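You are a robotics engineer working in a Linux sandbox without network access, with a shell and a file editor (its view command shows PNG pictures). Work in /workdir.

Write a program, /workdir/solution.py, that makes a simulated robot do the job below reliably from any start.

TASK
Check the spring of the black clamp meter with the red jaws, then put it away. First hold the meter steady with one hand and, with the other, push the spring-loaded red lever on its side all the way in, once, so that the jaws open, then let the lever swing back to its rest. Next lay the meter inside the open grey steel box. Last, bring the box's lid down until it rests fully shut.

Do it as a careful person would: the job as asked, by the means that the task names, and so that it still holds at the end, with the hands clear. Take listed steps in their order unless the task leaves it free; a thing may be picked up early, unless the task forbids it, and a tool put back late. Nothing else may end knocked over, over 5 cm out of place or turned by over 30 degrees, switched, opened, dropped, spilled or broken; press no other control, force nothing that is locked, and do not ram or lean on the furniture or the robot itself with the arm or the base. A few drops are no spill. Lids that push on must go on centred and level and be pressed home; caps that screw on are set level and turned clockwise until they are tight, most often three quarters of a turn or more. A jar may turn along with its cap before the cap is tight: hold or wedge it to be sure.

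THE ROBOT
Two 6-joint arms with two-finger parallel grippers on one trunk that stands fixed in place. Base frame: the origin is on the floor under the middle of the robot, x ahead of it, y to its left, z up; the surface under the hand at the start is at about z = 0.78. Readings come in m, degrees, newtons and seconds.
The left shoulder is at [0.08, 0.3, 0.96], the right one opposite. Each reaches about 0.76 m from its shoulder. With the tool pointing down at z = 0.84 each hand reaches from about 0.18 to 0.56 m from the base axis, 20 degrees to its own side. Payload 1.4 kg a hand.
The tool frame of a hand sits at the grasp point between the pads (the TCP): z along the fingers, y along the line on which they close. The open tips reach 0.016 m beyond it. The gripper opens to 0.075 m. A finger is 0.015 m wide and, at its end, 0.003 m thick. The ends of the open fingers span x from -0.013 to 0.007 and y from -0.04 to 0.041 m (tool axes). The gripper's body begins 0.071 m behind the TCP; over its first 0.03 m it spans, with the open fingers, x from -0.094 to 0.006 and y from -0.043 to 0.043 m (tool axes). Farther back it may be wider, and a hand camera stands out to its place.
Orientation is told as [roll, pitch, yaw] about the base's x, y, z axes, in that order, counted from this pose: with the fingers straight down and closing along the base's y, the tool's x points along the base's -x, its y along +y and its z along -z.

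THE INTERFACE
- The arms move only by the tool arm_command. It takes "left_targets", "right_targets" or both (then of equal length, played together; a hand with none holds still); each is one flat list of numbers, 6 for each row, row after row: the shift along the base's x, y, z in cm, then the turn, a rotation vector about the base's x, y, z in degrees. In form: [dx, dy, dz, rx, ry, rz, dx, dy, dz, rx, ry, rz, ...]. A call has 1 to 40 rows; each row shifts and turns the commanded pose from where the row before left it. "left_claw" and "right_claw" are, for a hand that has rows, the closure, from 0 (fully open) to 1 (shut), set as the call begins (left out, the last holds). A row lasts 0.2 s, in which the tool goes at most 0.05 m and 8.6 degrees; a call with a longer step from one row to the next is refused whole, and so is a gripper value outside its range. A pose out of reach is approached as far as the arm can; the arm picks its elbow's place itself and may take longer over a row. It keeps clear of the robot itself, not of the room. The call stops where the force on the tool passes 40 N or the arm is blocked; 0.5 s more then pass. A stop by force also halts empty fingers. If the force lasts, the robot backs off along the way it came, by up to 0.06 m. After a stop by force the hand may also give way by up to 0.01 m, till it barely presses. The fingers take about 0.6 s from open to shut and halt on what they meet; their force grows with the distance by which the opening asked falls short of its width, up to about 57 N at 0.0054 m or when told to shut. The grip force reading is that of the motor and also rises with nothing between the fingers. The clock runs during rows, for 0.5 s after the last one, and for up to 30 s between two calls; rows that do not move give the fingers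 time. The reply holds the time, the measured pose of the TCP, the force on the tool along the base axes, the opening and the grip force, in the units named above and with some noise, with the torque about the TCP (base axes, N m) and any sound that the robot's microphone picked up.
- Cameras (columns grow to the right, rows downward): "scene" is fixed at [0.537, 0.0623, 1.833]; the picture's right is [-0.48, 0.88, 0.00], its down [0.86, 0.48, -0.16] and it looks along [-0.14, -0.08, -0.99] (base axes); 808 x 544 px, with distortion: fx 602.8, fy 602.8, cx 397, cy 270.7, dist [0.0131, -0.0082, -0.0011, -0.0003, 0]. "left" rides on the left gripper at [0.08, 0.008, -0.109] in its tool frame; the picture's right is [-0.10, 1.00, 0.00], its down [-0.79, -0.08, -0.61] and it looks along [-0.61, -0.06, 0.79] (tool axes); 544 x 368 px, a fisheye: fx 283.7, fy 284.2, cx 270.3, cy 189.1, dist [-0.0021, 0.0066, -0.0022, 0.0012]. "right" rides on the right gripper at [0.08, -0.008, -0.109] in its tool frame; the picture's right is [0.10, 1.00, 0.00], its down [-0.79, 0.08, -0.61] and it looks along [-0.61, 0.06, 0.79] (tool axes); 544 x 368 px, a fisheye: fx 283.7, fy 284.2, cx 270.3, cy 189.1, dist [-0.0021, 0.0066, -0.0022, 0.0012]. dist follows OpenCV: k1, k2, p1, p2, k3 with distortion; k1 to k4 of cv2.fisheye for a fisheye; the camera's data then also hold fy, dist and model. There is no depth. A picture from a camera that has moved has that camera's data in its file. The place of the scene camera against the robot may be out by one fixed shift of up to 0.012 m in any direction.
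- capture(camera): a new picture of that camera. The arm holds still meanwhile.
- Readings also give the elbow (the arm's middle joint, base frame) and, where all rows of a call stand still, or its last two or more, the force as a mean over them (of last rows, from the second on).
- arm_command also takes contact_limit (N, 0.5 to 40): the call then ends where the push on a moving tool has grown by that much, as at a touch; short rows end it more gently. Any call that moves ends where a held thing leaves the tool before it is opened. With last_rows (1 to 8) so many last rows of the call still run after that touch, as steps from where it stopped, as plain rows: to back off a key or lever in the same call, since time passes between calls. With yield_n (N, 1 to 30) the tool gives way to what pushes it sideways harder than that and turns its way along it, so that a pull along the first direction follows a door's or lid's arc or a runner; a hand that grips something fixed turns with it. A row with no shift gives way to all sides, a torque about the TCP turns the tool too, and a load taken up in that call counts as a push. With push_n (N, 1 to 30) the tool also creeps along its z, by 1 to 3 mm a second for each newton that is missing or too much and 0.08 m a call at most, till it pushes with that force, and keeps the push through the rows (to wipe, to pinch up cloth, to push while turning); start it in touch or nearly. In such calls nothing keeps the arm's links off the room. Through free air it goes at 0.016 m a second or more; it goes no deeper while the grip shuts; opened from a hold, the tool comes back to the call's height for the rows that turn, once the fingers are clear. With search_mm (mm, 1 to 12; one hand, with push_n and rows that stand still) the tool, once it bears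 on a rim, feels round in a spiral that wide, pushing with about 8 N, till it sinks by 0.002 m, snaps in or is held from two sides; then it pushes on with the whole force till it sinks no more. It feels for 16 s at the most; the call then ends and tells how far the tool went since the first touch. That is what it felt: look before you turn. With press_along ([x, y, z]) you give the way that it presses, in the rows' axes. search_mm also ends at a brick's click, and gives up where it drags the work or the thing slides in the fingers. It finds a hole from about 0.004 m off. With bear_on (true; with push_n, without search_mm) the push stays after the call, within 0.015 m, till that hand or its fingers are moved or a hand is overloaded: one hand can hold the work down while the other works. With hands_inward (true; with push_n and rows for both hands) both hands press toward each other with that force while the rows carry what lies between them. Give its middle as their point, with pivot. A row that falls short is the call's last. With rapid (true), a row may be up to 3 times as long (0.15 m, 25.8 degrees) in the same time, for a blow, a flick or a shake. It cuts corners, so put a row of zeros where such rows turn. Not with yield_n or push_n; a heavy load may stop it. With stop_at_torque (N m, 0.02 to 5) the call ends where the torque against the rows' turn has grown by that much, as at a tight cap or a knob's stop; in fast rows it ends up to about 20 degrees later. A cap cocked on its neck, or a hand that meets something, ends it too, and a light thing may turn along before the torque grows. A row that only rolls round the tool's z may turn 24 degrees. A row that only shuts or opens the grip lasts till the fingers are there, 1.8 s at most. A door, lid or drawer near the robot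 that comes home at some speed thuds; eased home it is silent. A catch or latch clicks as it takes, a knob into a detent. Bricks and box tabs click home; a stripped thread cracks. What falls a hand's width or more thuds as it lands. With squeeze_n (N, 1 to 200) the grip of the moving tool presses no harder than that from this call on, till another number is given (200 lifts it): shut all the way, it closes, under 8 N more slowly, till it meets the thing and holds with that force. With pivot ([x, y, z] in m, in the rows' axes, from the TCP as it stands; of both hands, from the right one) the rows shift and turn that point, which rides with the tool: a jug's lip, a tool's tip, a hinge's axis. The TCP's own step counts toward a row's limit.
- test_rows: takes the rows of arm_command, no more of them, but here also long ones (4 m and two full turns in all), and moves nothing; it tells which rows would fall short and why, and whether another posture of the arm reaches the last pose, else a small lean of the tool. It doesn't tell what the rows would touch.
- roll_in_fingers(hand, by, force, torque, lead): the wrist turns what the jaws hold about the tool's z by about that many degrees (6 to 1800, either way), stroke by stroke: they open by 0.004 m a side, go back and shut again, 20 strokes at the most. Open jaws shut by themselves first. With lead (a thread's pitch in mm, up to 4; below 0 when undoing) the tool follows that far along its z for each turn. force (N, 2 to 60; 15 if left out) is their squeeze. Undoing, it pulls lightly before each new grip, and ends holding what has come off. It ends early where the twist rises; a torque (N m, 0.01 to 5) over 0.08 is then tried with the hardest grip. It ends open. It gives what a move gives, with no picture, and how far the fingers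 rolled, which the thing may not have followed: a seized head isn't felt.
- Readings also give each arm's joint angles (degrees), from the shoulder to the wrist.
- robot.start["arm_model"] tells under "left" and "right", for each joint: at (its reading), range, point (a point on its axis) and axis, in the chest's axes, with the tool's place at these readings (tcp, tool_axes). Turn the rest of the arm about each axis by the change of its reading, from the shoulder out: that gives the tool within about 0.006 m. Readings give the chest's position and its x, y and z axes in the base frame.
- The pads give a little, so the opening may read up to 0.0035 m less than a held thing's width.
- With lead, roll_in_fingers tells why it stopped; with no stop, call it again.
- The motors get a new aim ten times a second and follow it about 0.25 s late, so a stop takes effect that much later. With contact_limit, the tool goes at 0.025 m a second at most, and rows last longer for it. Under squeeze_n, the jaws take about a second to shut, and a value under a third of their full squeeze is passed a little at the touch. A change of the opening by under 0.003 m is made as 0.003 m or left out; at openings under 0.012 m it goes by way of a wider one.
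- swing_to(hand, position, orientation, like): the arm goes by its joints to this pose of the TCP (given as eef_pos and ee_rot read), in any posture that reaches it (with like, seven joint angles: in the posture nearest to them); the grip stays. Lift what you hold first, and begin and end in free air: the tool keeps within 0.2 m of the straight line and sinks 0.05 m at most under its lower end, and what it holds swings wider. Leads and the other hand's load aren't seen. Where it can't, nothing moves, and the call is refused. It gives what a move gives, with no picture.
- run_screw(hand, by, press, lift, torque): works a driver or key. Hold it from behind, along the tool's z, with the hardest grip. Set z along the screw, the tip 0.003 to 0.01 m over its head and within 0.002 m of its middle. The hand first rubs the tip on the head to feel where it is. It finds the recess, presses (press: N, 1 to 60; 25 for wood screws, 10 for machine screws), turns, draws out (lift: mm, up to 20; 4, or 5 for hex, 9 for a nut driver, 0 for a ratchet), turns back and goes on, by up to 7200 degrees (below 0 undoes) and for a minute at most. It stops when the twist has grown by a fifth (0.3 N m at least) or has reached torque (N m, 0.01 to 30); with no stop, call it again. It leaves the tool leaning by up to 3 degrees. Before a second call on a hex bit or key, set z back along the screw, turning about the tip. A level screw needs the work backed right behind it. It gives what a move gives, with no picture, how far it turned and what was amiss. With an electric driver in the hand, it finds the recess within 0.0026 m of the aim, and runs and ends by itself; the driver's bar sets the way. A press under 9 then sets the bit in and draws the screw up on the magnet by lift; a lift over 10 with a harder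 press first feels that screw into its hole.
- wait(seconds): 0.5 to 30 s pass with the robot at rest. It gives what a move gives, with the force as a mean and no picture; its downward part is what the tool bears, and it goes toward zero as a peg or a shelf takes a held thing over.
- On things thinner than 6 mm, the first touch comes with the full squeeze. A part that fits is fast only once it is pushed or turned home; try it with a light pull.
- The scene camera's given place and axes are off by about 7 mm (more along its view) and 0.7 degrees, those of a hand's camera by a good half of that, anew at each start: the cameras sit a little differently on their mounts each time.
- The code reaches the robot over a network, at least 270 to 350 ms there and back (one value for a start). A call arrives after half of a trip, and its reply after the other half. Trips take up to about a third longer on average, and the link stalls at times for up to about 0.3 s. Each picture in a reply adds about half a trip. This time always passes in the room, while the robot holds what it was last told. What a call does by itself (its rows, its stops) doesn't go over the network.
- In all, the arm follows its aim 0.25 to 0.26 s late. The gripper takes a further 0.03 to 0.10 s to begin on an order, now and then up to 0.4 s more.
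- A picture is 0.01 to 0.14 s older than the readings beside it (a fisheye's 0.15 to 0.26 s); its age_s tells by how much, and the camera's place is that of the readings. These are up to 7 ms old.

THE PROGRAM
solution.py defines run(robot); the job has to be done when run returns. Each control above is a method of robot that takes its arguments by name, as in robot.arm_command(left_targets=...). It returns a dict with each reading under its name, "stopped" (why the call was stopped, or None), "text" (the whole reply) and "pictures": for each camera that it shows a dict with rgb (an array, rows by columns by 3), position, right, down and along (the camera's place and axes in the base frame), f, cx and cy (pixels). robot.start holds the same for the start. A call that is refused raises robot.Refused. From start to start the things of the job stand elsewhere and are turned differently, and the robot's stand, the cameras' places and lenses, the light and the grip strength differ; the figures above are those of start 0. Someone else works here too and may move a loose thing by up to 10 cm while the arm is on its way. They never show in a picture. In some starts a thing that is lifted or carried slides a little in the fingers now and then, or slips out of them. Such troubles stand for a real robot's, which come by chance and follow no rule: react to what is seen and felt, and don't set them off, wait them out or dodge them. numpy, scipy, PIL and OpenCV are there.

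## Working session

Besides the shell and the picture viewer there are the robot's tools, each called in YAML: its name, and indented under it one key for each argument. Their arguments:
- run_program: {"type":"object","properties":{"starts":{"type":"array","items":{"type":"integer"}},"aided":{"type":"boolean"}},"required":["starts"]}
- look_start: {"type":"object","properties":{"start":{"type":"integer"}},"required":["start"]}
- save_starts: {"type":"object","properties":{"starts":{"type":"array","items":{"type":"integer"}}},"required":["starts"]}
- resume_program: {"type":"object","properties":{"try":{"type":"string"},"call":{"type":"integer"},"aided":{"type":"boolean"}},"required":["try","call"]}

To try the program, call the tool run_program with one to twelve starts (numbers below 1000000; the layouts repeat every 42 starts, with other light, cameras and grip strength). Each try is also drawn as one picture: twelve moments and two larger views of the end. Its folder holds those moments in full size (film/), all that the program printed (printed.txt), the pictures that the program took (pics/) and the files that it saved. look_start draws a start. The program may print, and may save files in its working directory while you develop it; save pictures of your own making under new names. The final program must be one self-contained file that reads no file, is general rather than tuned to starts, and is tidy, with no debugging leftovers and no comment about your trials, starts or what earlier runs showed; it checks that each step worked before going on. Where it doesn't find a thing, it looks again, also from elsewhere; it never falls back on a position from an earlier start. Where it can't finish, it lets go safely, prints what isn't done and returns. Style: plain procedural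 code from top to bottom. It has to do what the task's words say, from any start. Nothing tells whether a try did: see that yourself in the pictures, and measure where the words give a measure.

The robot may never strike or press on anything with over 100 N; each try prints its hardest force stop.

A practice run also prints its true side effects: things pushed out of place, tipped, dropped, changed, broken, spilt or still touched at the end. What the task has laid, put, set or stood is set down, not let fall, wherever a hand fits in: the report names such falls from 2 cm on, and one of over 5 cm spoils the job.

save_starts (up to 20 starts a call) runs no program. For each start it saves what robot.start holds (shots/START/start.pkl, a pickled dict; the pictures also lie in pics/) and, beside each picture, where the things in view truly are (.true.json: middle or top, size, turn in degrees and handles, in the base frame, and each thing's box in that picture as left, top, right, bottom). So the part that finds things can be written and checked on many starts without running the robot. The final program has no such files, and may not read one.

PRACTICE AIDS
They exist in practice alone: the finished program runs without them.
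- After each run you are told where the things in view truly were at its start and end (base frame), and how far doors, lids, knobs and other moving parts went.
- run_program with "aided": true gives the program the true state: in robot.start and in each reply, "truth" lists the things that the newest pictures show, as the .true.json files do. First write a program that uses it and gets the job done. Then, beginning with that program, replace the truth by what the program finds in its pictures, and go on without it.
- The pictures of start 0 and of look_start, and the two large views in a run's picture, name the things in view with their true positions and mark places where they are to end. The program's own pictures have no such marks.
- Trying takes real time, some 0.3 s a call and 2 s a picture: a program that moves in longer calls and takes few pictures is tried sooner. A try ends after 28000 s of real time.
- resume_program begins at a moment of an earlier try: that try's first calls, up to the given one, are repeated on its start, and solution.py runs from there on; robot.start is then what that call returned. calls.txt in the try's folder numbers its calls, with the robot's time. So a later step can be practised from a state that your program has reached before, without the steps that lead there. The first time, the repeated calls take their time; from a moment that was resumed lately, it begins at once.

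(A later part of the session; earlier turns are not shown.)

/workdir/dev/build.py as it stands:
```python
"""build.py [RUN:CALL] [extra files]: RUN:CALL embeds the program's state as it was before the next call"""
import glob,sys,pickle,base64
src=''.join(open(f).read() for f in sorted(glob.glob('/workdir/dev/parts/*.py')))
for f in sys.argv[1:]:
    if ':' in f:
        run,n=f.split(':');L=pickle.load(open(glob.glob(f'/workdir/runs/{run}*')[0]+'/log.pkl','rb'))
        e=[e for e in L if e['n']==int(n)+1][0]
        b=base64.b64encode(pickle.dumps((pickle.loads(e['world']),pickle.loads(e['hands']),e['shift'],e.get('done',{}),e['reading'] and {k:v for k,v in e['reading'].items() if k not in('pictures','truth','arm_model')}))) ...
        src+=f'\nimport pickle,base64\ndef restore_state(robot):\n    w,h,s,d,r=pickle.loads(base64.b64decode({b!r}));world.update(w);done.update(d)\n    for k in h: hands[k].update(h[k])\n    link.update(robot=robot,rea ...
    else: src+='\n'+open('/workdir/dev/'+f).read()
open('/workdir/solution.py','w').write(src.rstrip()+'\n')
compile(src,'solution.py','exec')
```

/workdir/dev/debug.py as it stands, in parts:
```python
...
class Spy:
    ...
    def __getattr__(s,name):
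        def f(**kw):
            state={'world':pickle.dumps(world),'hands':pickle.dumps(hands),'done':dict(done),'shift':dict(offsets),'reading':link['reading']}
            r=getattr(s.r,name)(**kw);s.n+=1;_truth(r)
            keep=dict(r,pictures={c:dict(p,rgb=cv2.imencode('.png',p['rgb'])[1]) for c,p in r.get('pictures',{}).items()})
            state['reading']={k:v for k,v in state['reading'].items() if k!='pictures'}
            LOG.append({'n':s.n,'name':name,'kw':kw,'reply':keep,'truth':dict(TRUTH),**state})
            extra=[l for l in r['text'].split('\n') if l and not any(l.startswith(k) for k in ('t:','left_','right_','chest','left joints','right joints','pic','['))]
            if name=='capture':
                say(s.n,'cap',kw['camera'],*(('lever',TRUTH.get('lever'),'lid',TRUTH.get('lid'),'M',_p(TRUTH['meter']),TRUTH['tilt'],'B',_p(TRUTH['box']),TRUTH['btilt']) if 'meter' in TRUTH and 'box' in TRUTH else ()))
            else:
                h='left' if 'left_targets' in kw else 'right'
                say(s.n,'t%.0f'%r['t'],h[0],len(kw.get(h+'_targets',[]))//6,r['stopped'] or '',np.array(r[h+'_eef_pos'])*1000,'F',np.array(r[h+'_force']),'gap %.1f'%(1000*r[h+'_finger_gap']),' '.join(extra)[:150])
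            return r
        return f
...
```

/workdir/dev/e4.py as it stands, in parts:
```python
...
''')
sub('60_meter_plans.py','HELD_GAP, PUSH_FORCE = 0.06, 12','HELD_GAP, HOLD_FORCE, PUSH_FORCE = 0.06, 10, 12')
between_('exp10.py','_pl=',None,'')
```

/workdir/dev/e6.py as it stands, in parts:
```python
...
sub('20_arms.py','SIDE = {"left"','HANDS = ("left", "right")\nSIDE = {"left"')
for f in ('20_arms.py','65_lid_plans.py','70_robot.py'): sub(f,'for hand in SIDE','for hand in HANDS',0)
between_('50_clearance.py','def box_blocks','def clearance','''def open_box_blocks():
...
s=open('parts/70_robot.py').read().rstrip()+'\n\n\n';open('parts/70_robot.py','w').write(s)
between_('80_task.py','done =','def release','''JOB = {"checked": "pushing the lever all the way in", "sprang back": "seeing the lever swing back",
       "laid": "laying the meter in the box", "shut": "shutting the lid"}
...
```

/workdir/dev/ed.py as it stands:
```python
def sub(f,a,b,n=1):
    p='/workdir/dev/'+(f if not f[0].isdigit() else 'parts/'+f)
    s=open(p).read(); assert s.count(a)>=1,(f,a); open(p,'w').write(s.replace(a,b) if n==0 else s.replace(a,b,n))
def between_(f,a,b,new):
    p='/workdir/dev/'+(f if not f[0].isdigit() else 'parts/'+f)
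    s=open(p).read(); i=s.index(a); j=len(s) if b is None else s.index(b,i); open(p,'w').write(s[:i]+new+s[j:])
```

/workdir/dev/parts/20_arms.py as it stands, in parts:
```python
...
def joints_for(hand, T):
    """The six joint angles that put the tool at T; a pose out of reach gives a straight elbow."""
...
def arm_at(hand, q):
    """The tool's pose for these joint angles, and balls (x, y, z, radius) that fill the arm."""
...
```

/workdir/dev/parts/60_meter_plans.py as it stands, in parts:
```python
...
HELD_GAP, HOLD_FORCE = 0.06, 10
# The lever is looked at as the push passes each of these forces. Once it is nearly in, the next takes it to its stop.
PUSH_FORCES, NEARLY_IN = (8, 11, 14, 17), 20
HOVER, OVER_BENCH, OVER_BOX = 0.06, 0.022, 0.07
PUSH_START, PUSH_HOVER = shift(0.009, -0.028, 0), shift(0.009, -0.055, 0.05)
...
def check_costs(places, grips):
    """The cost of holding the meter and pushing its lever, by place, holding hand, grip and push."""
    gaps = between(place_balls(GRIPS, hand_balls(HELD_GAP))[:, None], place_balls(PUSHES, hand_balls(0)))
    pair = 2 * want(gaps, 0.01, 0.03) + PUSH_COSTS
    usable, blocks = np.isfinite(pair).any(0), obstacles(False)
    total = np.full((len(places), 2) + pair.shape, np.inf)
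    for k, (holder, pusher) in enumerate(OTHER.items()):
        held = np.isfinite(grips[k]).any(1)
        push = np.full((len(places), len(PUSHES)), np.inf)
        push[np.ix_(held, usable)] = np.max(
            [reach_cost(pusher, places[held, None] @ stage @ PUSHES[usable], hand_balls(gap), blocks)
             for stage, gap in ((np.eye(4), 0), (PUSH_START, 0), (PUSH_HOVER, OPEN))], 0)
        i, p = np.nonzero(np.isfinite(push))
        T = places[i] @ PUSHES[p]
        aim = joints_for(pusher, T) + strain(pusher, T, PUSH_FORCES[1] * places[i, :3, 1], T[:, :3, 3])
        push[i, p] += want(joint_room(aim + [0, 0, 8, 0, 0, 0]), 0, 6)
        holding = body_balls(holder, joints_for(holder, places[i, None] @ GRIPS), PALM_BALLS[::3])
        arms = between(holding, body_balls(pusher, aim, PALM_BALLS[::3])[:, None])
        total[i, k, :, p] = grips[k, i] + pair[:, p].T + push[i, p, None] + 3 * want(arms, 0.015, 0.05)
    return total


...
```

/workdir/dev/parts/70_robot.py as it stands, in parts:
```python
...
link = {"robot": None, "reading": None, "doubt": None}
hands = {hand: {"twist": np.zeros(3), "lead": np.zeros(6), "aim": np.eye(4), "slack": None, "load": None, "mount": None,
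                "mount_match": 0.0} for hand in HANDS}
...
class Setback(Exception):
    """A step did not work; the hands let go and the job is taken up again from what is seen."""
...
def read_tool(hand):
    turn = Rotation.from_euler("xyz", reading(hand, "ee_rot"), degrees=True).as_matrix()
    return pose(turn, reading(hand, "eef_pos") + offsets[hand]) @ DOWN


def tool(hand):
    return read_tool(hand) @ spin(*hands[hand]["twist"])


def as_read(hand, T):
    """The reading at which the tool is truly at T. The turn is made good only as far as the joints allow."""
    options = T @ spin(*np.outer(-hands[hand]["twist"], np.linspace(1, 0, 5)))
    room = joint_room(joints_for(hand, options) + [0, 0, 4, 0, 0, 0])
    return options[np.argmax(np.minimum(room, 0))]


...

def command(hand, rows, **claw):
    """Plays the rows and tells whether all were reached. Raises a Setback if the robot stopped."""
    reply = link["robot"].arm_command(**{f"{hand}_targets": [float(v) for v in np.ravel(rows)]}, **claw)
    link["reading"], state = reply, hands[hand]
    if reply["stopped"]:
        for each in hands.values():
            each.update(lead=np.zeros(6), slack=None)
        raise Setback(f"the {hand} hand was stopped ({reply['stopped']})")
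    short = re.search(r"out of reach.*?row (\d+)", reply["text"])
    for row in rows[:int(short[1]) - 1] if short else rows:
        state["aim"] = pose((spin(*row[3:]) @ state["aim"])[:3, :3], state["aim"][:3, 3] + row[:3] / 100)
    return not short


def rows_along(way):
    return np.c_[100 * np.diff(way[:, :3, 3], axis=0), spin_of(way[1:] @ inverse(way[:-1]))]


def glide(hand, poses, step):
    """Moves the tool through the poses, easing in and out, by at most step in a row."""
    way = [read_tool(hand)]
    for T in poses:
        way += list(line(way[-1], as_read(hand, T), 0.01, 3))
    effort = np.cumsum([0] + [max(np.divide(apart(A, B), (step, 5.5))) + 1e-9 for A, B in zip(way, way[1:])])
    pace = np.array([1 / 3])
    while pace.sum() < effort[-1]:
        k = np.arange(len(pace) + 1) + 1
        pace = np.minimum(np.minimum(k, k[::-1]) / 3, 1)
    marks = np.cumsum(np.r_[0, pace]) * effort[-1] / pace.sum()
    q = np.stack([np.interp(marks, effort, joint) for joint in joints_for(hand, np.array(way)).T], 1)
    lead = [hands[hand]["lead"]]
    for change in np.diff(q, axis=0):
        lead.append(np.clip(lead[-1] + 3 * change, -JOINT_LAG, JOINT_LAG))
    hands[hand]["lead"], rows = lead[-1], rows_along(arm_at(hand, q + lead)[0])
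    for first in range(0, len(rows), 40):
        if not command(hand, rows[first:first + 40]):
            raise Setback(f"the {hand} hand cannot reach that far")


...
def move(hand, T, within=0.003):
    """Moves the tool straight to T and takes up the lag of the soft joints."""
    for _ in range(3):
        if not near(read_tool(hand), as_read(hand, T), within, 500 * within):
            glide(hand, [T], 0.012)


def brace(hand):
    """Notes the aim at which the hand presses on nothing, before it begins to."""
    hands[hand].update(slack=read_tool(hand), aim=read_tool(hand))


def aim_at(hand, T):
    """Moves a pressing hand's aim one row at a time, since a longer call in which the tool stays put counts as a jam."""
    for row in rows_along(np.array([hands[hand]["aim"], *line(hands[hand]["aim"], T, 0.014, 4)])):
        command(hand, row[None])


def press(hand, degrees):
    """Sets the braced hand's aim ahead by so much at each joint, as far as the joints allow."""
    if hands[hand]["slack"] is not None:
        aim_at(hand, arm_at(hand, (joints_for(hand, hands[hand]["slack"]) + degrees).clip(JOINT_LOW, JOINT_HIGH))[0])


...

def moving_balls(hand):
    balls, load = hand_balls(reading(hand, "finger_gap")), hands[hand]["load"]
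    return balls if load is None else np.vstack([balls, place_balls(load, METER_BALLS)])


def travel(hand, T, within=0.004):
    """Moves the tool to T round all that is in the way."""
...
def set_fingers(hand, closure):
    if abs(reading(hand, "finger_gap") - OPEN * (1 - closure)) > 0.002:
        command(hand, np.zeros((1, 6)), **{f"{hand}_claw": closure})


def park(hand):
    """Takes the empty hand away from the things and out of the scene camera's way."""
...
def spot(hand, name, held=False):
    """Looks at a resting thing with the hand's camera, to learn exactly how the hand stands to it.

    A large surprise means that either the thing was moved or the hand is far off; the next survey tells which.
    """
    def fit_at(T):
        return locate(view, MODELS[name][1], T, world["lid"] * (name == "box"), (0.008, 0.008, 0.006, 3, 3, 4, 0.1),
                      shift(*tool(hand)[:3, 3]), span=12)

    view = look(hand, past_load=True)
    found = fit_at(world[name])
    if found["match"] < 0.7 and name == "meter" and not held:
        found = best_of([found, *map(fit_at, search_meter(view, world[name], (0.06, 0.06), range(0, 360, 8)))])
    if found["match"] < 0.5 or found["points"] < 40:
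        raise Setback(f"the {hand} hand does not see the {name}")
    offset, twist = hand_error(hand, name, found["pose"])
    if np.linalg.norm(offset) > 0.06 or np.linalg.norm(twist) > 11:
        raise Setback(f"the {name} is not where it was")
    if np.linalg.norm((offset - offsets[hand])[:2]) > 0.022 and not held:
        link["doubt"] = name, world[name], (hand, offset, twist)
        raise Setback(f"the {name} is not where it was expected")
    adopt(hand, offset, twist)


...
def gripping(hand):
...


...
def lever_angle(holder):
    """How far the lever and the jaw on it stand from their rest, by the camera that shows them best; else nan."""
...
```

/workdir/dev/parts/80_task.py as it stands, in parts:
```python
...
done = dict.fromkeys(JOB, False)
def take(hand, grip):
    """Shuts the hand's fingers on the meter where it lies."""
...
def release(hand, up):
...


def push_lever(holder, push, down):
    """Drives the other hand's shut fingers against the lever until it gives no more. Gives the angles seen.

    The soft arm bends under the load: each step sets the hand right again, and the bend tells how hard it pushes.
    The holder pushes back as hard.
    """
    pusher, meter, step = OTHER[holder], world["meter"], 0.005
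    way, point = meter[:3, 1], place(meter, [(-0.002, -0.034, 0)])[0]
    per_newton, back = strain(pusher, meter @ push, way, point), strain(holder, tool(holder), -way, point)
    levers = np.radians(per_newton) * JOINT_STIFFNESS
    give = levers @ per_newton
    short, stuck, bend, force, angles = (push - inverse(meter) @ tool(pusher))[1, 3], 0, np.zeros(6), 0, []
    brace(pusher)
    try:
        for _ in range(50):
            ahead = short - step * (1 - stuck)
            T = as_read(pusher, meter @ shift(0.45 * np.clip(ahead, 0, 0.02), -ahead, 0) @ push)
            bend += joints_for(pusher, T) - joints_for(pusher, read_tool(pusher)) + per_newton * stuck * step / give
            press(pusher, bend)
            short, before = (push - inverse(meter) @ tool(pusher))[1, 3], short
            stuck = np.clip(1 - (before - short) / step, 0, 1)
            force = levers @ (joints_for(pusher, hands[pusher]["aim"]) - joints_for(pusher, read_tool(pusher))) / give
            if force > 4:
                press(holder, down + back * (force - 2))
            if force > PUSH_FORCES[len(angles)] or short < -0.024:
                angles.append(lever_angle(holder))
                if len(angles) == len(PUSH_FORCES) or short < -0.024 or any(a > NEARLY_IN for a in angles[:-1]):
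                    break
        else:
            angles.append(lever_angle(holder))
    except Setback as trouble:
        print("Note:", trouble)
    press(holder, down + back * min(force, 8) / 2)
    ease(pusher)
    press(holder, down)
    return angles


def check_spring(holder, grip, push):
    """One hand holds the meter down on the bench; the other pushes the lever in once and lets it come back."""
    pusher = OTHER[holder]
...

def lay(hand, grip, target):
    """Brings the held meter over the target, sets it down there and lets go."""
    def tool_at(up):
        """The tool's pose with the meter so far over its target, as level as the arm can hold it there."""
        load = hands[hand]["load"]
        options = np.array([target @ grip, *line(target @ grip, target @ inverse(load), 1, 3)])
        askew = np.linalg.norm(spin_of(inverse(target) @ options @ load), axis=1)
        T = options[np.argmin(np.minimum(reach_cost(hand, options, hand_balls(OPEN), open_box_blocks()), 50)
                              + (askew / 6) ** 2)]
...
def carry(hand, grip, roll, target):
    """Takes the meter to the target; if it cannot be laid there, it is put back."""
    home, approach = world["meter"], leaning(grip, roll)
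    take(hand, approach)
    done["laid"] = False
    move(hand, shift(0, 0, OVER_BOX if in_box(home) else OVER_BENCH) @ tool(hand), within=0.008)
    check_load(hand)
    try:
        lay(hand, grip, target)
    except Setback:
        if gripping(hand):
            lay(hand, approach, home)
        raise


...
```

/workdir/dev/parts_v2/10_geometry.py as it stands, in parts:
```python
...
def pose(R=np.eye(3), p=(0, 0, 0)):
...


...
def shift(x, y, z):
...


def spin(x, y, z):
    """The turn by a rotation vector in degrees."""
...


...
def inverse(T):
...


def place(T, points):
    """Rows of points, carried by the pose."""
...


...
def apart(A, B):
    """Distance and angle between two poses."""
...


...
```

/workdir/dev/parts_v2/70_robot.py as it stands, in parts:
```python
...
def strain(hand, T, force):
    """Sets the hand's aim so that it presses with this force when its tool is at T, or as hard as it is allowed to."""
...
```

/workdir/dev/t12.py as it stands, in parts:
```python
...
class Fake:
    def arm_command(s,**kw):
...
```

```bash
cd /workdir/dev; cp -r parts parts_v3; cat > e7.py <<'E'
from ed import *
f='70_robot.py'
between_(f,'def command(hand','def rows_along','''def command(rows, **claw):
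    """Plays each hand's rows and tells whether all were reached. Raises a Setback if the robot stopped."""
    targets = {f"{hand}_targets": [float(v) for v in np.ravel(rows[hand])] for hand in rows}
    link["reading"] = reply = link["robot"].arm_command(**targets, **claw)
    if reply["stopped"]:
        for state in hands.values():
            state.update(lead=np.zeros(6), slack=None)
        raise Setback(f"the robot stopped ({reply['stopped']})")
    short = re.search(r"out of reach.*?row (\\d+)", reply["text"])
    for hand, state in ((hand, hands[hand]) for hand in rows):
        for row in rows[hand][:int(short[1]) - 1 if short else None]:
            state["aim"] = pose((spin(*row[3:]) @ state["aim"])[:3, :3], state["aim"][:3, 3] + row[:3] / 100)
    return not short


''')
sub(f,'command(hand, rows[first:first + 40])','command({hand: rows[first:first + 40]})')
sub(f,'command(hand, np.zeros((1, 6)), **','command({hand: np.zeros((1, 6))}, **')
between_(f,'def aim_at','def moving_balls','''def press(*stages):
    """Sets the aims of braced hands ahead, in one call. A stage gives for each hand the degrees at each joint."""
    braced = [hand for hand in stages[0] if hands[hand]["slack"] is not None]
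    if braced:
        q = [np.array([joints_for(hand, hands[hand]["aim"]) for hand in braced])]
        for stage in stages:
            goal = np.clip([joints_for(hand, hands[hand]["slack"]) + stage[hand] for hand in braced], JOINT_LOW,
                           JOINT_HIGH)
            q += list(np.linspace(q[-1], goal, 2 + min(int(abs(goal - q[-1]).max() / 1.5), 14))[1:])
        command({hand: rows_along(arm_at(hand, way)[0]) for hand, way in zip(braced, np.swapaxes(q, 0, 1))})


def ease(hand):
    press({hand: 0})
    hands[hand]["slack"] = None


''')
sub(f,'''    if found["match"] < 0.5 or found["points"] < 40:''','''    if found["match"] < {"meter": 0.5, "box": 0.4}[name] or found["points"] < 40:''')
f='80_task.py'
between_(f,'def push_lever','def lay(','''def push_lever(holder, push, down):
    """Drives the other hand's shut fingers against the lever, on to its stop, and back. Gives the angle seen.

    The soft arm bends under the load: each step sets the hand right again, and the bend tells how hard it pushes.
    The holder pushes back as hard. An arm that is left bent too far counts as blocked, so the last part of the force
    is given and taken off within one call; the lever is looked at while the first part still holds it in.
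    """
    def bend_to(ahead):
        T = as_read(pusher, meter @ shift(0.45 * np.clip(ahead, 0, 0.02), -ahead, 0) @ push)
        return bend + joints_for(pusher, T) - joints_for(pusher, read_tool(pusher))

    def pushing(newtons):
        return {pusher: bend + per_newton * (newtons - force), holder: down + back * max(newtons - 2, 0)}

    pusher, meter, step = OTHER[holder], world["meter"], 0.005
    way, point = meter[:3, 1], place(meter, [(-0.002, -0.034, 0)])[0]
    per_newton, back = strain(pusher, meter @ push, way, point), strain(holder, tool(holder), -way, point)
    levers = np.radians(per_newton) * JOINT_STIFFNESS
    give = levers @ per_newton
    short, stuck, bend, force, angle = (push - inverse(meter) @ tool(pusher))[1, 3], 0, np.zeros(6), 0, 0
    brace(pusher)
    for _ in range(30):
        bend = bend_to(short - step * (1 - stuck))
        press(pushing(force + stuck * step / give))
        bend = bend + per_newton * stuck * step / give
        short, before = (push - inverse(meter) @ tool(pusher))[1, 3], short
        stuck = np.clip(1 - (before - short) / step, 0, 1)
        force = levers @ (joints_for(pusher, hands[pusher]["aim"]) - joints_for(pusher, read_tool(pusher))) / give
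        if force > FIRST_FORCE or apart(hands[pusher]["aim"], read_tool(pusher))[0] > FIRST_BEND or short < -0.02:
            break
    try:
        bend, angle = bend_to(min(short, 0)), np.nan
        for most in FULL_FORCES:
            press(*[pushing(most)] * 4, pushing(force))
            angle = lever_angle(holder)
            if not 4 < angle < HELD_IN:
                break
        press(pushing(0), {pusher: 0, holder: down})
    except Setback as trouble:
        print("Note:", trouble)
    hands[pusher]["slack"] = None
    return angle


def check_spring(holder, grip, push):
    """One hand holds the meter down on the bench; the other pushes the lever in once and lets it come back."""
    pusher = OTHER[holder]
    take(holder, grip)
    down = strain(holder, tool(holder), -HOLD_FORCE * UP, tool(holder)[:3, 3])
    brace(holder)
    press({holder: down})
    travel(pusher, world["meter"] @ PUSH_HOVER @ push, within=0.01)
    spot(pusher, "meter", held=True)
    set_fingers(pusher, 1)
    for up in (0.016, 0, 0):
        move(pusher, world["meter"] @ shift(0, 0, up) @ PUSH_START @ push)
        spot(pusher, "meter", held=True)
    if not gripping(holder):
        raise Setback("the meter is not between the fingers")
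    done["checked"] = not push_lever(holder, push, down) < HELD_IN - 3
    move(pusher, world["meter"] @ PUSH_START @ push, within=0.006)
    watch_spring(holder)
    move(pusher, world["meter"] @ PUSH_HOVER @ push, within=0.01)
    park(pusher)
    ease(holder)
    release(holder, HOVER)
    if not done["checked"]:
        raise Setback("the lever did not go in")


''')
sub(f,'def push_lever','''def watch_spring(holder):
    if done["checked"] and not done["sprang back"]:
        done["sprang back"] = lever_angle(holder) < 6


def push_lever''')
sub(f,'''    take(hand, approach)
    done["laid"] = False
''','''    take(hand, approach)
    watch_spring(hand)
    done["laid"] = False
''')
f='60_meter_plans.py'
between_(f,'# The lever is looked at as','HOVER, OVER_BENCH','''# The push goes by steps up to a first force or bend of the arm, and then in one to the full force. That is far more
# than the spring takes, so a lever that the first force holds nearly in afterwards has been at its stop.
FIRST_FORCE, FIRST_BEND, FULL_FORCES, HELD_IN = 8, 0.042, (14, 18), 18
''')
sub(f,'PUSH_FORCES[1] * places','11 * places')
E
python e7.py; grep -n "press(\|command(\|PUSH_FORCES\|NEARLY_IN" parts/*; python - <<'E'
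import re
s=open('/workdir/dev/debug.py').read()
s=s.replace("""                h='left' if 'left_targets' in kw else 'right'
""","""                h='left' if 'left_targets' in kw else 'right'
                if 'left_targets' in kw and 'right_targets' in kw: h=min(HANDS,key=lambda k:r[k+'_finger_gap'])
""")
open('/workdir/dev/debug.py','w').write(s)
E
python build.py debug.py
```

```text
parts/70_robot.py:41:def command(rows, **claw):
parts/70_robot.py:44:    link["reading"] = reply = link["robot"].arm_command(**targets, **claw)
parts/70_robot.py:77:        if not command({hand: rows[first:first + 40]}):
parts/70_robot.py:102:def press(*stages):
parts/70_robot.py:111:        command({hand: rows_along(arm_at(hand, way)[0]) for hand, way in zip(braced, np.swapaxes(q, 0, 1))})
parts/70_robot.py:115:    press({hand: 0})
parts/70_robot.py:136:        command({hand: np.zeros((1, 6))}, **{f"{hand}_claw": closure})
parts/80_task.py:61:        press(pushing(force + stuck * step / give))
parts/80_task.py:71:            press(*[pushing(most)] * 4, pushing(force))
parts/80_task.py:75:        press(pushing(0), {pusher: 0, holder: down})
parts/80_task.py:88:    press({holder: down})
```

```bash
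cd /workdir/dev; cat > e7.py <<'E'
from ed import *
f='80_task.py'
sub(f,'''        bend = bend_to(short - step * (1 - stuck))
        press(pushing(force + stuck * step / give))
        bend = bend + per_newton * stuck * step / give
''','''        bend = bend_to(short - step * (1 - stuck)) + per_newton * stuck * step / give
        press(pushing(force))
''')
E
python e7.py; python build.py debug.py; awk 'length>120' parts/*
```

```text
(no output)
```

run_program:
  starts: [28,0,22,24]
  aided: true

```text
start 28: the program ran to its end; ended at 334 s after 168 calls; force stops 0; side effects: none; picture: runs/034_start28/film.png
truly, at the start (base frame, m): clamp meter middle [0.531, -0.108, 0.795], turned -11.0 degrees; clamp meter jaw lever middle [0.571, -0.142, 0.795], turned to -0.0 degrees (shut 0.0, open 24.0); cash box top [0.615, 0.133, 0.784], turned 109.0 degrees; cash box lid middle [0.492, 0.09, 0.914], turned to 105.0 degrees (shut 0.0, open 105.0); cash box middle [0.615, 0.133, 0.806], turned 109.0 degrees; bit case latch middle [0.742, -0.411, 0.825], turned to -0.0 degrees (shut 0.0, open 100.0); inner red case latch middle [0.791, 0.426, 0.864], turned to 0.0 degrees (shut 0.0, open 110.0)
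truly, at the end (base frame, m): clamp meter middle [0.637, 0.133, 0.799], turned -72.0 degrees; cash box lid middle [0.617, 0.134, 0.856], turned to -0.0 degrees (shut 0.0, open 105.0)
truly, parts that move: clamp meter jaw lever turns from 0 (shut) to 24 (open) degrees: -0 at the start, -0 to 15.8 on the way, -0 at the end; cash box lid turns from 0 (shut) to 105 (open) degrees: 105 at the start, -0 to 105 on the way, -0 at the end; bit case latch turns from 0 (shut) to 100 (open) degrees: -0 at the start, -0 to -0 on the way, -0 at the end; inner red case latch turns from 0 (shut) to 110 (open) degrees: 0 at the start, 0 to 0 on the way, 0 at the end; bit case lid turns from 0 (shut) to 100 (open) degrees: -0 at the start, -0 to -0 on the way, -0 at the end; carton end flap turns from -70 (shut) to 40 (open) degrees: -0.1 at the start, -0.1 to -0.1 on the way, -0.1 at the end; carton bottom flap turns from -100 (shut) to 30 (open) degrees: 0.1 at the start, 0.1 to 0.1 on the way, 0.1 at the end; red case lid turns from 0 (shut) to 100 (open) degrees: -0 at the start, -0 to -0 on the way, -0 at the end
Note: the robot stopped (stopped in row 11 (left hand): the arm was blocked; the commanded pose is now the measured one)
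Setback: the lid is not shut
Done: the spring is checked and the meter is shut in the box.

start 0: the program ran to its end; ended at 315 s after 153 calls; force stops 0; side effects: none; picture: runs/034_start0/film.png
truly, at the start (base frame, m): clamp meter middle [0.496, -0.248, 0.795], turned 83.0 degrees; clamp meter jaw lever middle [0.527, -0.206, 0.795], turned to -0.0 degrees (shut 0.0, open 24.0); cash box top [0.568, 0.152, 0.784], turned 89.0 degrees; cash box lid middle [0.438, 0.155, 0.914], turned to 105.0 degrees (shut 0.0, open 105.0); cash box middle [0.568, 0.152, 0.806], turned 89.0 degrees; bit case latch middle [0.692, -0.411, 0.825], turned to -0.0 degrees (shut 0.0, open 100.0); bit case lid middle [0.814, -0.397, 0.835], turned to -0.0 degrees (shut 0.0, open 100.0); wooden bit case middle [0.81, -0.398, 0.804], turned -83.0 degrees
truly, at the end (base frame, m): clamp meter middle [0.564, 0.152, 0.799], turned 110.0 degrees; clamp meter jaw lever middle [0.574, 0.204, 0.799], turned to -0.0 degrees (shut 0.0, open 24.0); cash box top [0.568, 0.151, 0.784], turned 88.0 degrees; cash box lid middle [0.57, 0.151, 0.856], turned to -0.0 degrees (shut 0.0, open 105.0)
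truly, parts that move: clamp meter jaw lever turns from 0 (shut) to 24 (open) degrees: -0 at the start, -0 to 23.6 on the way, -0 at the end; cash box lid turns from 0 (shut) to 105 (open) degrees: 105 at the start, -0 to 105 on the way, -0 at the end; bit case latch turns from 0 (shut) to 100 (open) degrees: -0 at the start, -0 to -0 on the way, -0 at the end; bit case lid turns from 0 (shut) to 100 (open) degrees: -0 at the start, -0 to -0 on the way, -0 at the end; inner red case latch turns from 0 (shut) to 110 (open) degrees: 0 at the start, 0 to 0 on the way, 0 at the end
Setback: the meter is not where it was
Done: the spring is checked and the meter is shut in the box.

start 22: the program ran to its end; ended at 309 s after 149 calls; force stops 0; side effects: none; picture: runs/034_start22/film.png
truly, at the start (base frame, m): clamp meter middle [0.44, -0.259, 0.795], turned 75.0 degrees; clamp meter jaw lever middle [0.477, -0.221, 0.795], turned to -0.0 degrees (shut 0.0, open 24.0); cash box top [0.56, 0.292, 0.784], turned 90.0 degrees; cash box lid middle [0.43, 0.292, 0.914], turned to 105.0 degrees (shut 0.0, open 105.0); cash box middle [0.56, 0.292, 0.806], turned 90.0 degrees; bit case latch middle [0.742, -0.411, 0.825], turned to -0.0 degrees (shut 0.0, open 100.0)
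truly, at the end (base frame, m): clamp meter middle [0.556, 0.293, 0.799], turned 100.0 degrees; clamp meter jaw lever middle [0.574, 0.342, 0.799], turned to -0.0 degrees (shut 0.0, open 24.0); cash box top [0.56, 0.291, 0.784], turned 89.0 degrees; cash box lid middle [0.562, 0.291, 0.856], turned to -0.0 degrees (shut 0.0, open 105.0); cash box middle [0.56, 0.291, 0.806], turned 89.0 degrees
truly, parts that move: clamp meter jaw lever turns from 0 (shut) to 24 (open) degrees: -0 at the start, -0 to 22.9 on the way, -0 at the end; cash box lid turns from 0 (shut) to 105 (open) degrees: 105 at the start, -0 to 105 on the way, -0 at the end; bit case latch turns from 0 (shut) to 100 (open) degrees: -0 at the start, -0 to -0 on the way, -0 at the end; bit case lid turns from 0 (shut) to 100 (open) degrees: -0 at the start, -0 to -0 on the way, -0 at the end; inner red case latch turns from 0 (shut) to 110 (open) degrees: 0 at the start, 0 to 0 on the way, 0 at the end
Note: the left hand cannot reach that far
Done: the spring is checked and the meter is shut in the box.

start 24: the program ran to its end; ended at 404 s after 189 calls; force stops 0; side effects: none; picture: runs/034_start24/film.png
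truly, at the start (base frame, m): clamp meter middle [0.49, -0.19, 0.795], turned -103.0 degrees; clamp meter jaw lever middle [0.455, -0.229, 0.795], turned to -0.0 degrees (shut 0.0, open 24.0); cash box top [0.537, 0.249, 0.784], turned 174.0 degrees; cash box lid middle [0.524, 0.12, 0.914], turned to 105.0 degrees (shut 0.0, open 105.0); cash box middle [0.537, 0.249, 0.806], turned 174.0 degrees; bit case latch middle [0.742, -0.411, 0.825], turned to -0.0 degrees (shut 0.0, open 100.0)
truly, at the end (base frame, m): cash box lid middle [0.537, 0.251, 0.856], turned to -0.0 degrees (shut 0.0, open 105.0)
truly, parts that move: clamp meter jaw lever turns from 0 (shut) to 24 (open) degrees: -0 at the start, -0 to 21.8 on the way, -0 at the end; cash box lid turns from 0 (shut) to 105 (open) degrees: 105 at the start, -0 to 105 on the way, -0 at the end; bit case latch turns from 0 (shut) to 100 (open) degrees: -0 at the start, -0 to -0 on the way, -0 at the end; bit case lid turns from 0 (shut) to 100 (open) degrees: -0 at the start, -0 to -0 on the way, -0 at the end; carton bottom flap turns from -100 (shut) to 30 (open) degrees: 0.1 at the start, 0.1 to 0.1 on the way, 0.1 at the end; carton end flap turns from -70 (shut) to 40 (open) degrees: -0.1 at the start, -0.1 to -0.1 on the way, -0.1 at the end; carton top flap turns from -60 (shut) to 65 (open) degrees: 0 at the start, 0 to 0 on the way, 0 at the end; inner red case latch turns from 0 (shut) to 110 (open) degrees: 0 at the start, 0 to 0 on the way, 0 at the end
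Setback: the left hand does not see the meter
Setback: the left hand cannot reach that far
Setback: the robot stopped (stopped in row 14 (right hand): the held thing left the tool; the commanded pose is now the measured one)
Setback: the lid is not shut
Done: the spring is checked and the meter is shut in the box.
```

```bash
cd /workdir/dev; for s in 28 0 22 24; do echo "#### $s"; grep -n "angle\|==\|!!\|blocked\|reach" ../runs/034_start$s/trace.txt | cut -c1-200; done; python t38.py 034_start28 034_start0 034_start22 034_start24
```

```text
#### 28
14:== carry right g19 roll0 to (484 -150 795 y105) from (531 -114 795 y-11)
54:== carry right g6 roll0 to (444 -275 795 y165) from (487 -153 795 y105)
94:== check right g7 p27 from (443 -277 795 y165)
144:86 t158 l 11 stopped in row 11 (left hand): the arm was blocked; the commanded pose is now the measured one [ 446.7 -243.9  810.1] F [-0.2  0.7 -0.2] gap 0.0 heard: thud stops so far: 1 stopped in
152:  angle 0.1 true -0.0 pusher at [ 11.3 -66.5   5.6]
166:== carry right g3 roll0 to (484 -150 795 y-60) from (443 -284 795 y166)
206:== carry left g15 roll0 to (631 134 802 y-71) BOX from (489 -153 795 y-60)
261:== lid ('left', 10, 12)
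276:  lidangle 105.0 true -0.0
277:  !! next_move the lid is not shut
#### 0
14:== carry right g6 roll0 to (412 -250 795 y150) from (494 -245 795 y83)
17:  !! spot the meter is not where it was
19:  !! next_move the meter is not where it was
27:== carry right g6 roll0 to (412 -250 795 y150) from (409 -282 795 y71)
65:== check right g9 p39 from (413 -255 795 y150)
123:  angle 22.8 true 23.5 pusher at [  2.8 -34.8   4.9]
133:  angle 0.1 true -0.0 pusher at [ 11.1 -74.1   7.6]
149:== carry right g6 roll0 to (412 -75 795 y165) from (412 -261 795 y151)
187:== carry left g0 roll0 to (567 153 802 y108) BOX from (414 -78 795 y165)
241:== lid ('right', 7, 12)
256:  lidangle 0.5 true -0.0
#### 22
5:2 t5 l 9  [222.8 298.8 886.8] F [2.9 0.8 0.3] gap 75.0 left hand out of reach, approached as far as the arm can: row 8 (row 8: the arm would meet the robot's body; short by 0.01 m and 0.0 degrees)
14:== carry right g3 roll0 to (444 -75 795 y-105) from (422 -262 795 y74)
54:== check left g10 p19 from (444 -77 795 y-106)
111:  angle 23.0 true 22.7 pusher at [ -2.7 -35.6   7.1]
119:  angle 0.2 true -0.0 pusher at [  5.9 -66.1   3.8]
134:== carry right g3 roll0 to (444 -50 795 y150) from (448 -79 795 y-106)
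175:== carry left g0 roll0 to (545 288 799 y100) BOX from (442 -49 795 y151)
227:== lid ('right', 9, 12)
244:  lidangle 1.3 true -0.0
#### 24
13:== carry right g6 roll0 to (448 -125 795 y-105) from (494 -183 795 y-103)
57:== check left g10 p19 from (449 -125 795 y-105)
60:  !! spot the left hand does not see the meter
62:  !! next_move the left hand does not see the meter
70:== carry right g6 roll0 to (448 -125 795 y-105) from (471 -176 795 y-115)
108:== check left g9 p23 from (448 -126 795 y-105)
161:  angle 21.6 true 21.7 pusher at [ -0.6 -39.3   7.5]
169:  angle 0.3 true -0.0 pusher at [  6.3 -65.8   5.1]
184:== carry left g15 roll6 to (542 257 799 y-6) BOX from (450 -128 795 y-105)
208:119 t251 l 40  [ 496.6  -88.2 1024.6] F [-4.5  2.7 -5.2] gap 61.4 left hand out of reach, approached as far as the arm can: row 17 (row 17: the arm can't take that pose from this posture; short by
219:  !! next_move the left hand cannot reach that far
227:== carry right g6 roll0 to (468 -25 795 y120) from (449 -128 795 y-105)
250:  !! next_move the robot stopped (stopped in row 14 (right hand): the held thing left the tool; the commanded pose is now the measured one)
260:== carry left g0 roll6 to (542 257 799 y164) BOX from (436 -64 795 y-164)
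313:== lid ('left', 4, 12)
327:  lidangle 105.7 true -0.0
328:  !! next_move the lid is not shut
034_start28
73 l lag 5/9 F -0.3 at [  8.5 -63.8  15.3] res [0.2 0.6 0.1 0.2 0.1 0.5] Fr [ 2.1 -1.9 -1.5] give 6.0 
74 l lag 8/22 F -0.6 at [  7.3 -57.4  19.5] res [ 0.2  1.9 -0.1  0.  -0.2  0.4] Fr [ 9.9 -8.   0.9] give 6.1 
75 l lag 15/28 F -0.2 at [  6.  -54.4  13.6] res [ 0.1  2.6  0.3 -1.2 -0.3  0.5] Fr [ 12.8 -11.4   3.8] give 6.0 
76 l lag 21/34 F 0.1 at [  3.3 -51.1  13.4] res [ 0.3  2.9  1.  -1.8 -0.3  0.3] Fr [ 10.  -10.3   4.4] give 5.9 
77 l lag 15/26 F 0.9 at [  4.  -50.8  -1.1] res [ 0.2  2.6  0.  -0.5 -0.5  0.2] Fr [ 9.6 -8.5  3.9] give 5.6 
78 l lag 15/21 F 1.7 at [  4.1 -50.4   0. ] res [ 0.1  1.5  0.7 -0.4 -0.9 -0. ] Fr [ 1.9 -5.4  0.7] give 5.7 
79 l lag 21/20 F 2.5 at [  4.1 -49.9   1.1] res [ 0.1  0.9  0.7  0.3 -1.3 -0. ] Fr [-8.8  3.6  0.3] give 5.7 
80 l lag 28/23 F 3.3 at [  4.5 -49.6   1.5] res [ 0.   0.5  0.2  1.2 -1.7 -0.1] Fr [-2.1 -2.7 -1.5] give 5.7 
81 l lag 34/26 F 4.0 at [  8.2 -48.3   2.1] res [-0.1 -0.1  0.6  0.4 -1.6  0.1] Fr [ 5.6 -7.1 -2.4] give 5.8 
82 l lag 39/29 F 4.7 at [ 11.5 -47.6   4.3] res [-0.4  0.3  0.5 -1.3 -1.1  0.2] Fr [ 12.1 -12.6  -1.8] give 5.9 
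83 l lag 45/34 F 5.3 at [  9.7 -46.2   4.6] res [-0.7  0.4  0.5 -2.7 -0.8  0.3] Fr [ 6.2 -8.   1. ] give 5.8 
84 l lag 50/39 F 5.9 at [  7.9 -44.3   4.9] res [-0.8  0.7 -0.2 -3.2 -0.5  0.7] Fr [ 11.9 -12.2  -1.6] give 5.8 
85 l lag 54/42 F 6.2 at [  5.3 -41.2   5.2] res [-0.8  0.7 -0.4 -3.6  0.1  1.1] Fr [  9.2 -10.7  -0.9] give 5.8 
034_start0
52 l lag 8/5 F 0.4 at [  9.8 -67.6   2.2] res [ 0.  -0.2 -0.6  1.1  0.1 -0. ] Fr [ 4.6 -4.2  2.5] give 6.3 
53 l lag 7/9 F 0.7 at [ 11.5 -64.6   3.3] res [-0.1 -0.2 -1.1  1.6 -0.4 -0.3] Fr [ 3.  -1.6 -0.9] give 6.4 
54 l lag 4/7 F 0.2 at [ 12.6 -56.7   8. ] res [-0.3  0.1 -1.5  1.4 -0.8 -0.2] Fr [11.5 -5.1  0.9] give 6.5 
55 l lag 8/5 F 0.5 at [  5.9 -53.7   8.9] res [-0.1  0.5 -1.7  1.4 -0.1  0.3] Fr [ 9.7 -4.4  1.7] give 6.4 
56 l lag 10/8 F 1.1 at [  5.7 -52.1   6.3] res [-0.1  0.7 -1.9  1.3 -0.1  0. ] Fr [14.4 -7.5  2.9] give 6.4 
57 l lag 13/12 F 1.7 at [  5.  -51.1   6.4] res [-0.1  0.7 -1.8  1.  -0.2 -0.2] Fr [ 6.7 -5.2  2.4] give 6.4 
58 l lag 17/16 F 2.4 at [  5.  -50.6   6.5] res [-0.2  0.8 -1.6  0.7 -0.4 -0.5] Fr [ 2.5 -3.3  1.8] give 6.4 
59 l lag 21/20 F 3.0 at [  4.2 -49.    6.9] res [-0.3  0.8 -1.7  1.  -0.8 -0.6] Fr [-3.1 -3.   2.7] give 6.4 
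60 l lag 25/24 F 3.6 at [  3.5 -48.    6.3] res [-0.3  1.  -2.3  1.7 -1.  -0.3] Fr [13.4 -8.4  2.6] give 6.4 
61 l lag 28/28 F 4.1 at [  2.9 -46.7   6.7] res [-0.3  0.9 -1.9  1.6 -0.9 -0.1] Fr [ 8.  -7.3  2.1] give 6.4 
62 l lag 32/32 F 4.8 at [  2.7 -45.6   6.5] res [-0.2  1.  -2.1  1.9 -0.9  0. ] Fr [10.7 -9.6  2. ] give 6.4 
63 l lag 36/36 F 5.3 at [  1.8 -44.3   6.8] res [-0.2  1.  -2.   2.  -0.8 -0. ] Fr [ 5.8 -8.2  1.3] give 6.3 
64 l lag 39/39 F 5.8 at [  1.3 -42.1   7.1] res [-0.2  1.  -2.1  2.2 -0.9 -0.2] Fr [ 7.8 -7.9  1.6] give 6.4 
65 l lag 43/42 F 6.2 at [  0.5 -39.7   6.8] res [-0.2  1.  -2.   2.4 -1.1 -0.3] Fr [ 8.7 -9.4  1.3] give 6.4 
66 l lag 47/46 F 6.8 at [  0.2 -38.5   7.3] res [-0.2  1.2 -2.4  3.  -1.2 -0.5] Fr [ 7.1 -9.5  0.6] give 6.4 
67 l lag 43/42 F 6.2 at [  2.8 -34.8   4.9] res [-0.4  1.  -2.1  2.7 -1.9 -0.4] Fr [-6.7 -2.  -1.1] give 6.4 
      lever 23.5
034_start22
      lever 22.7
034_start24
      lever 21.7
```

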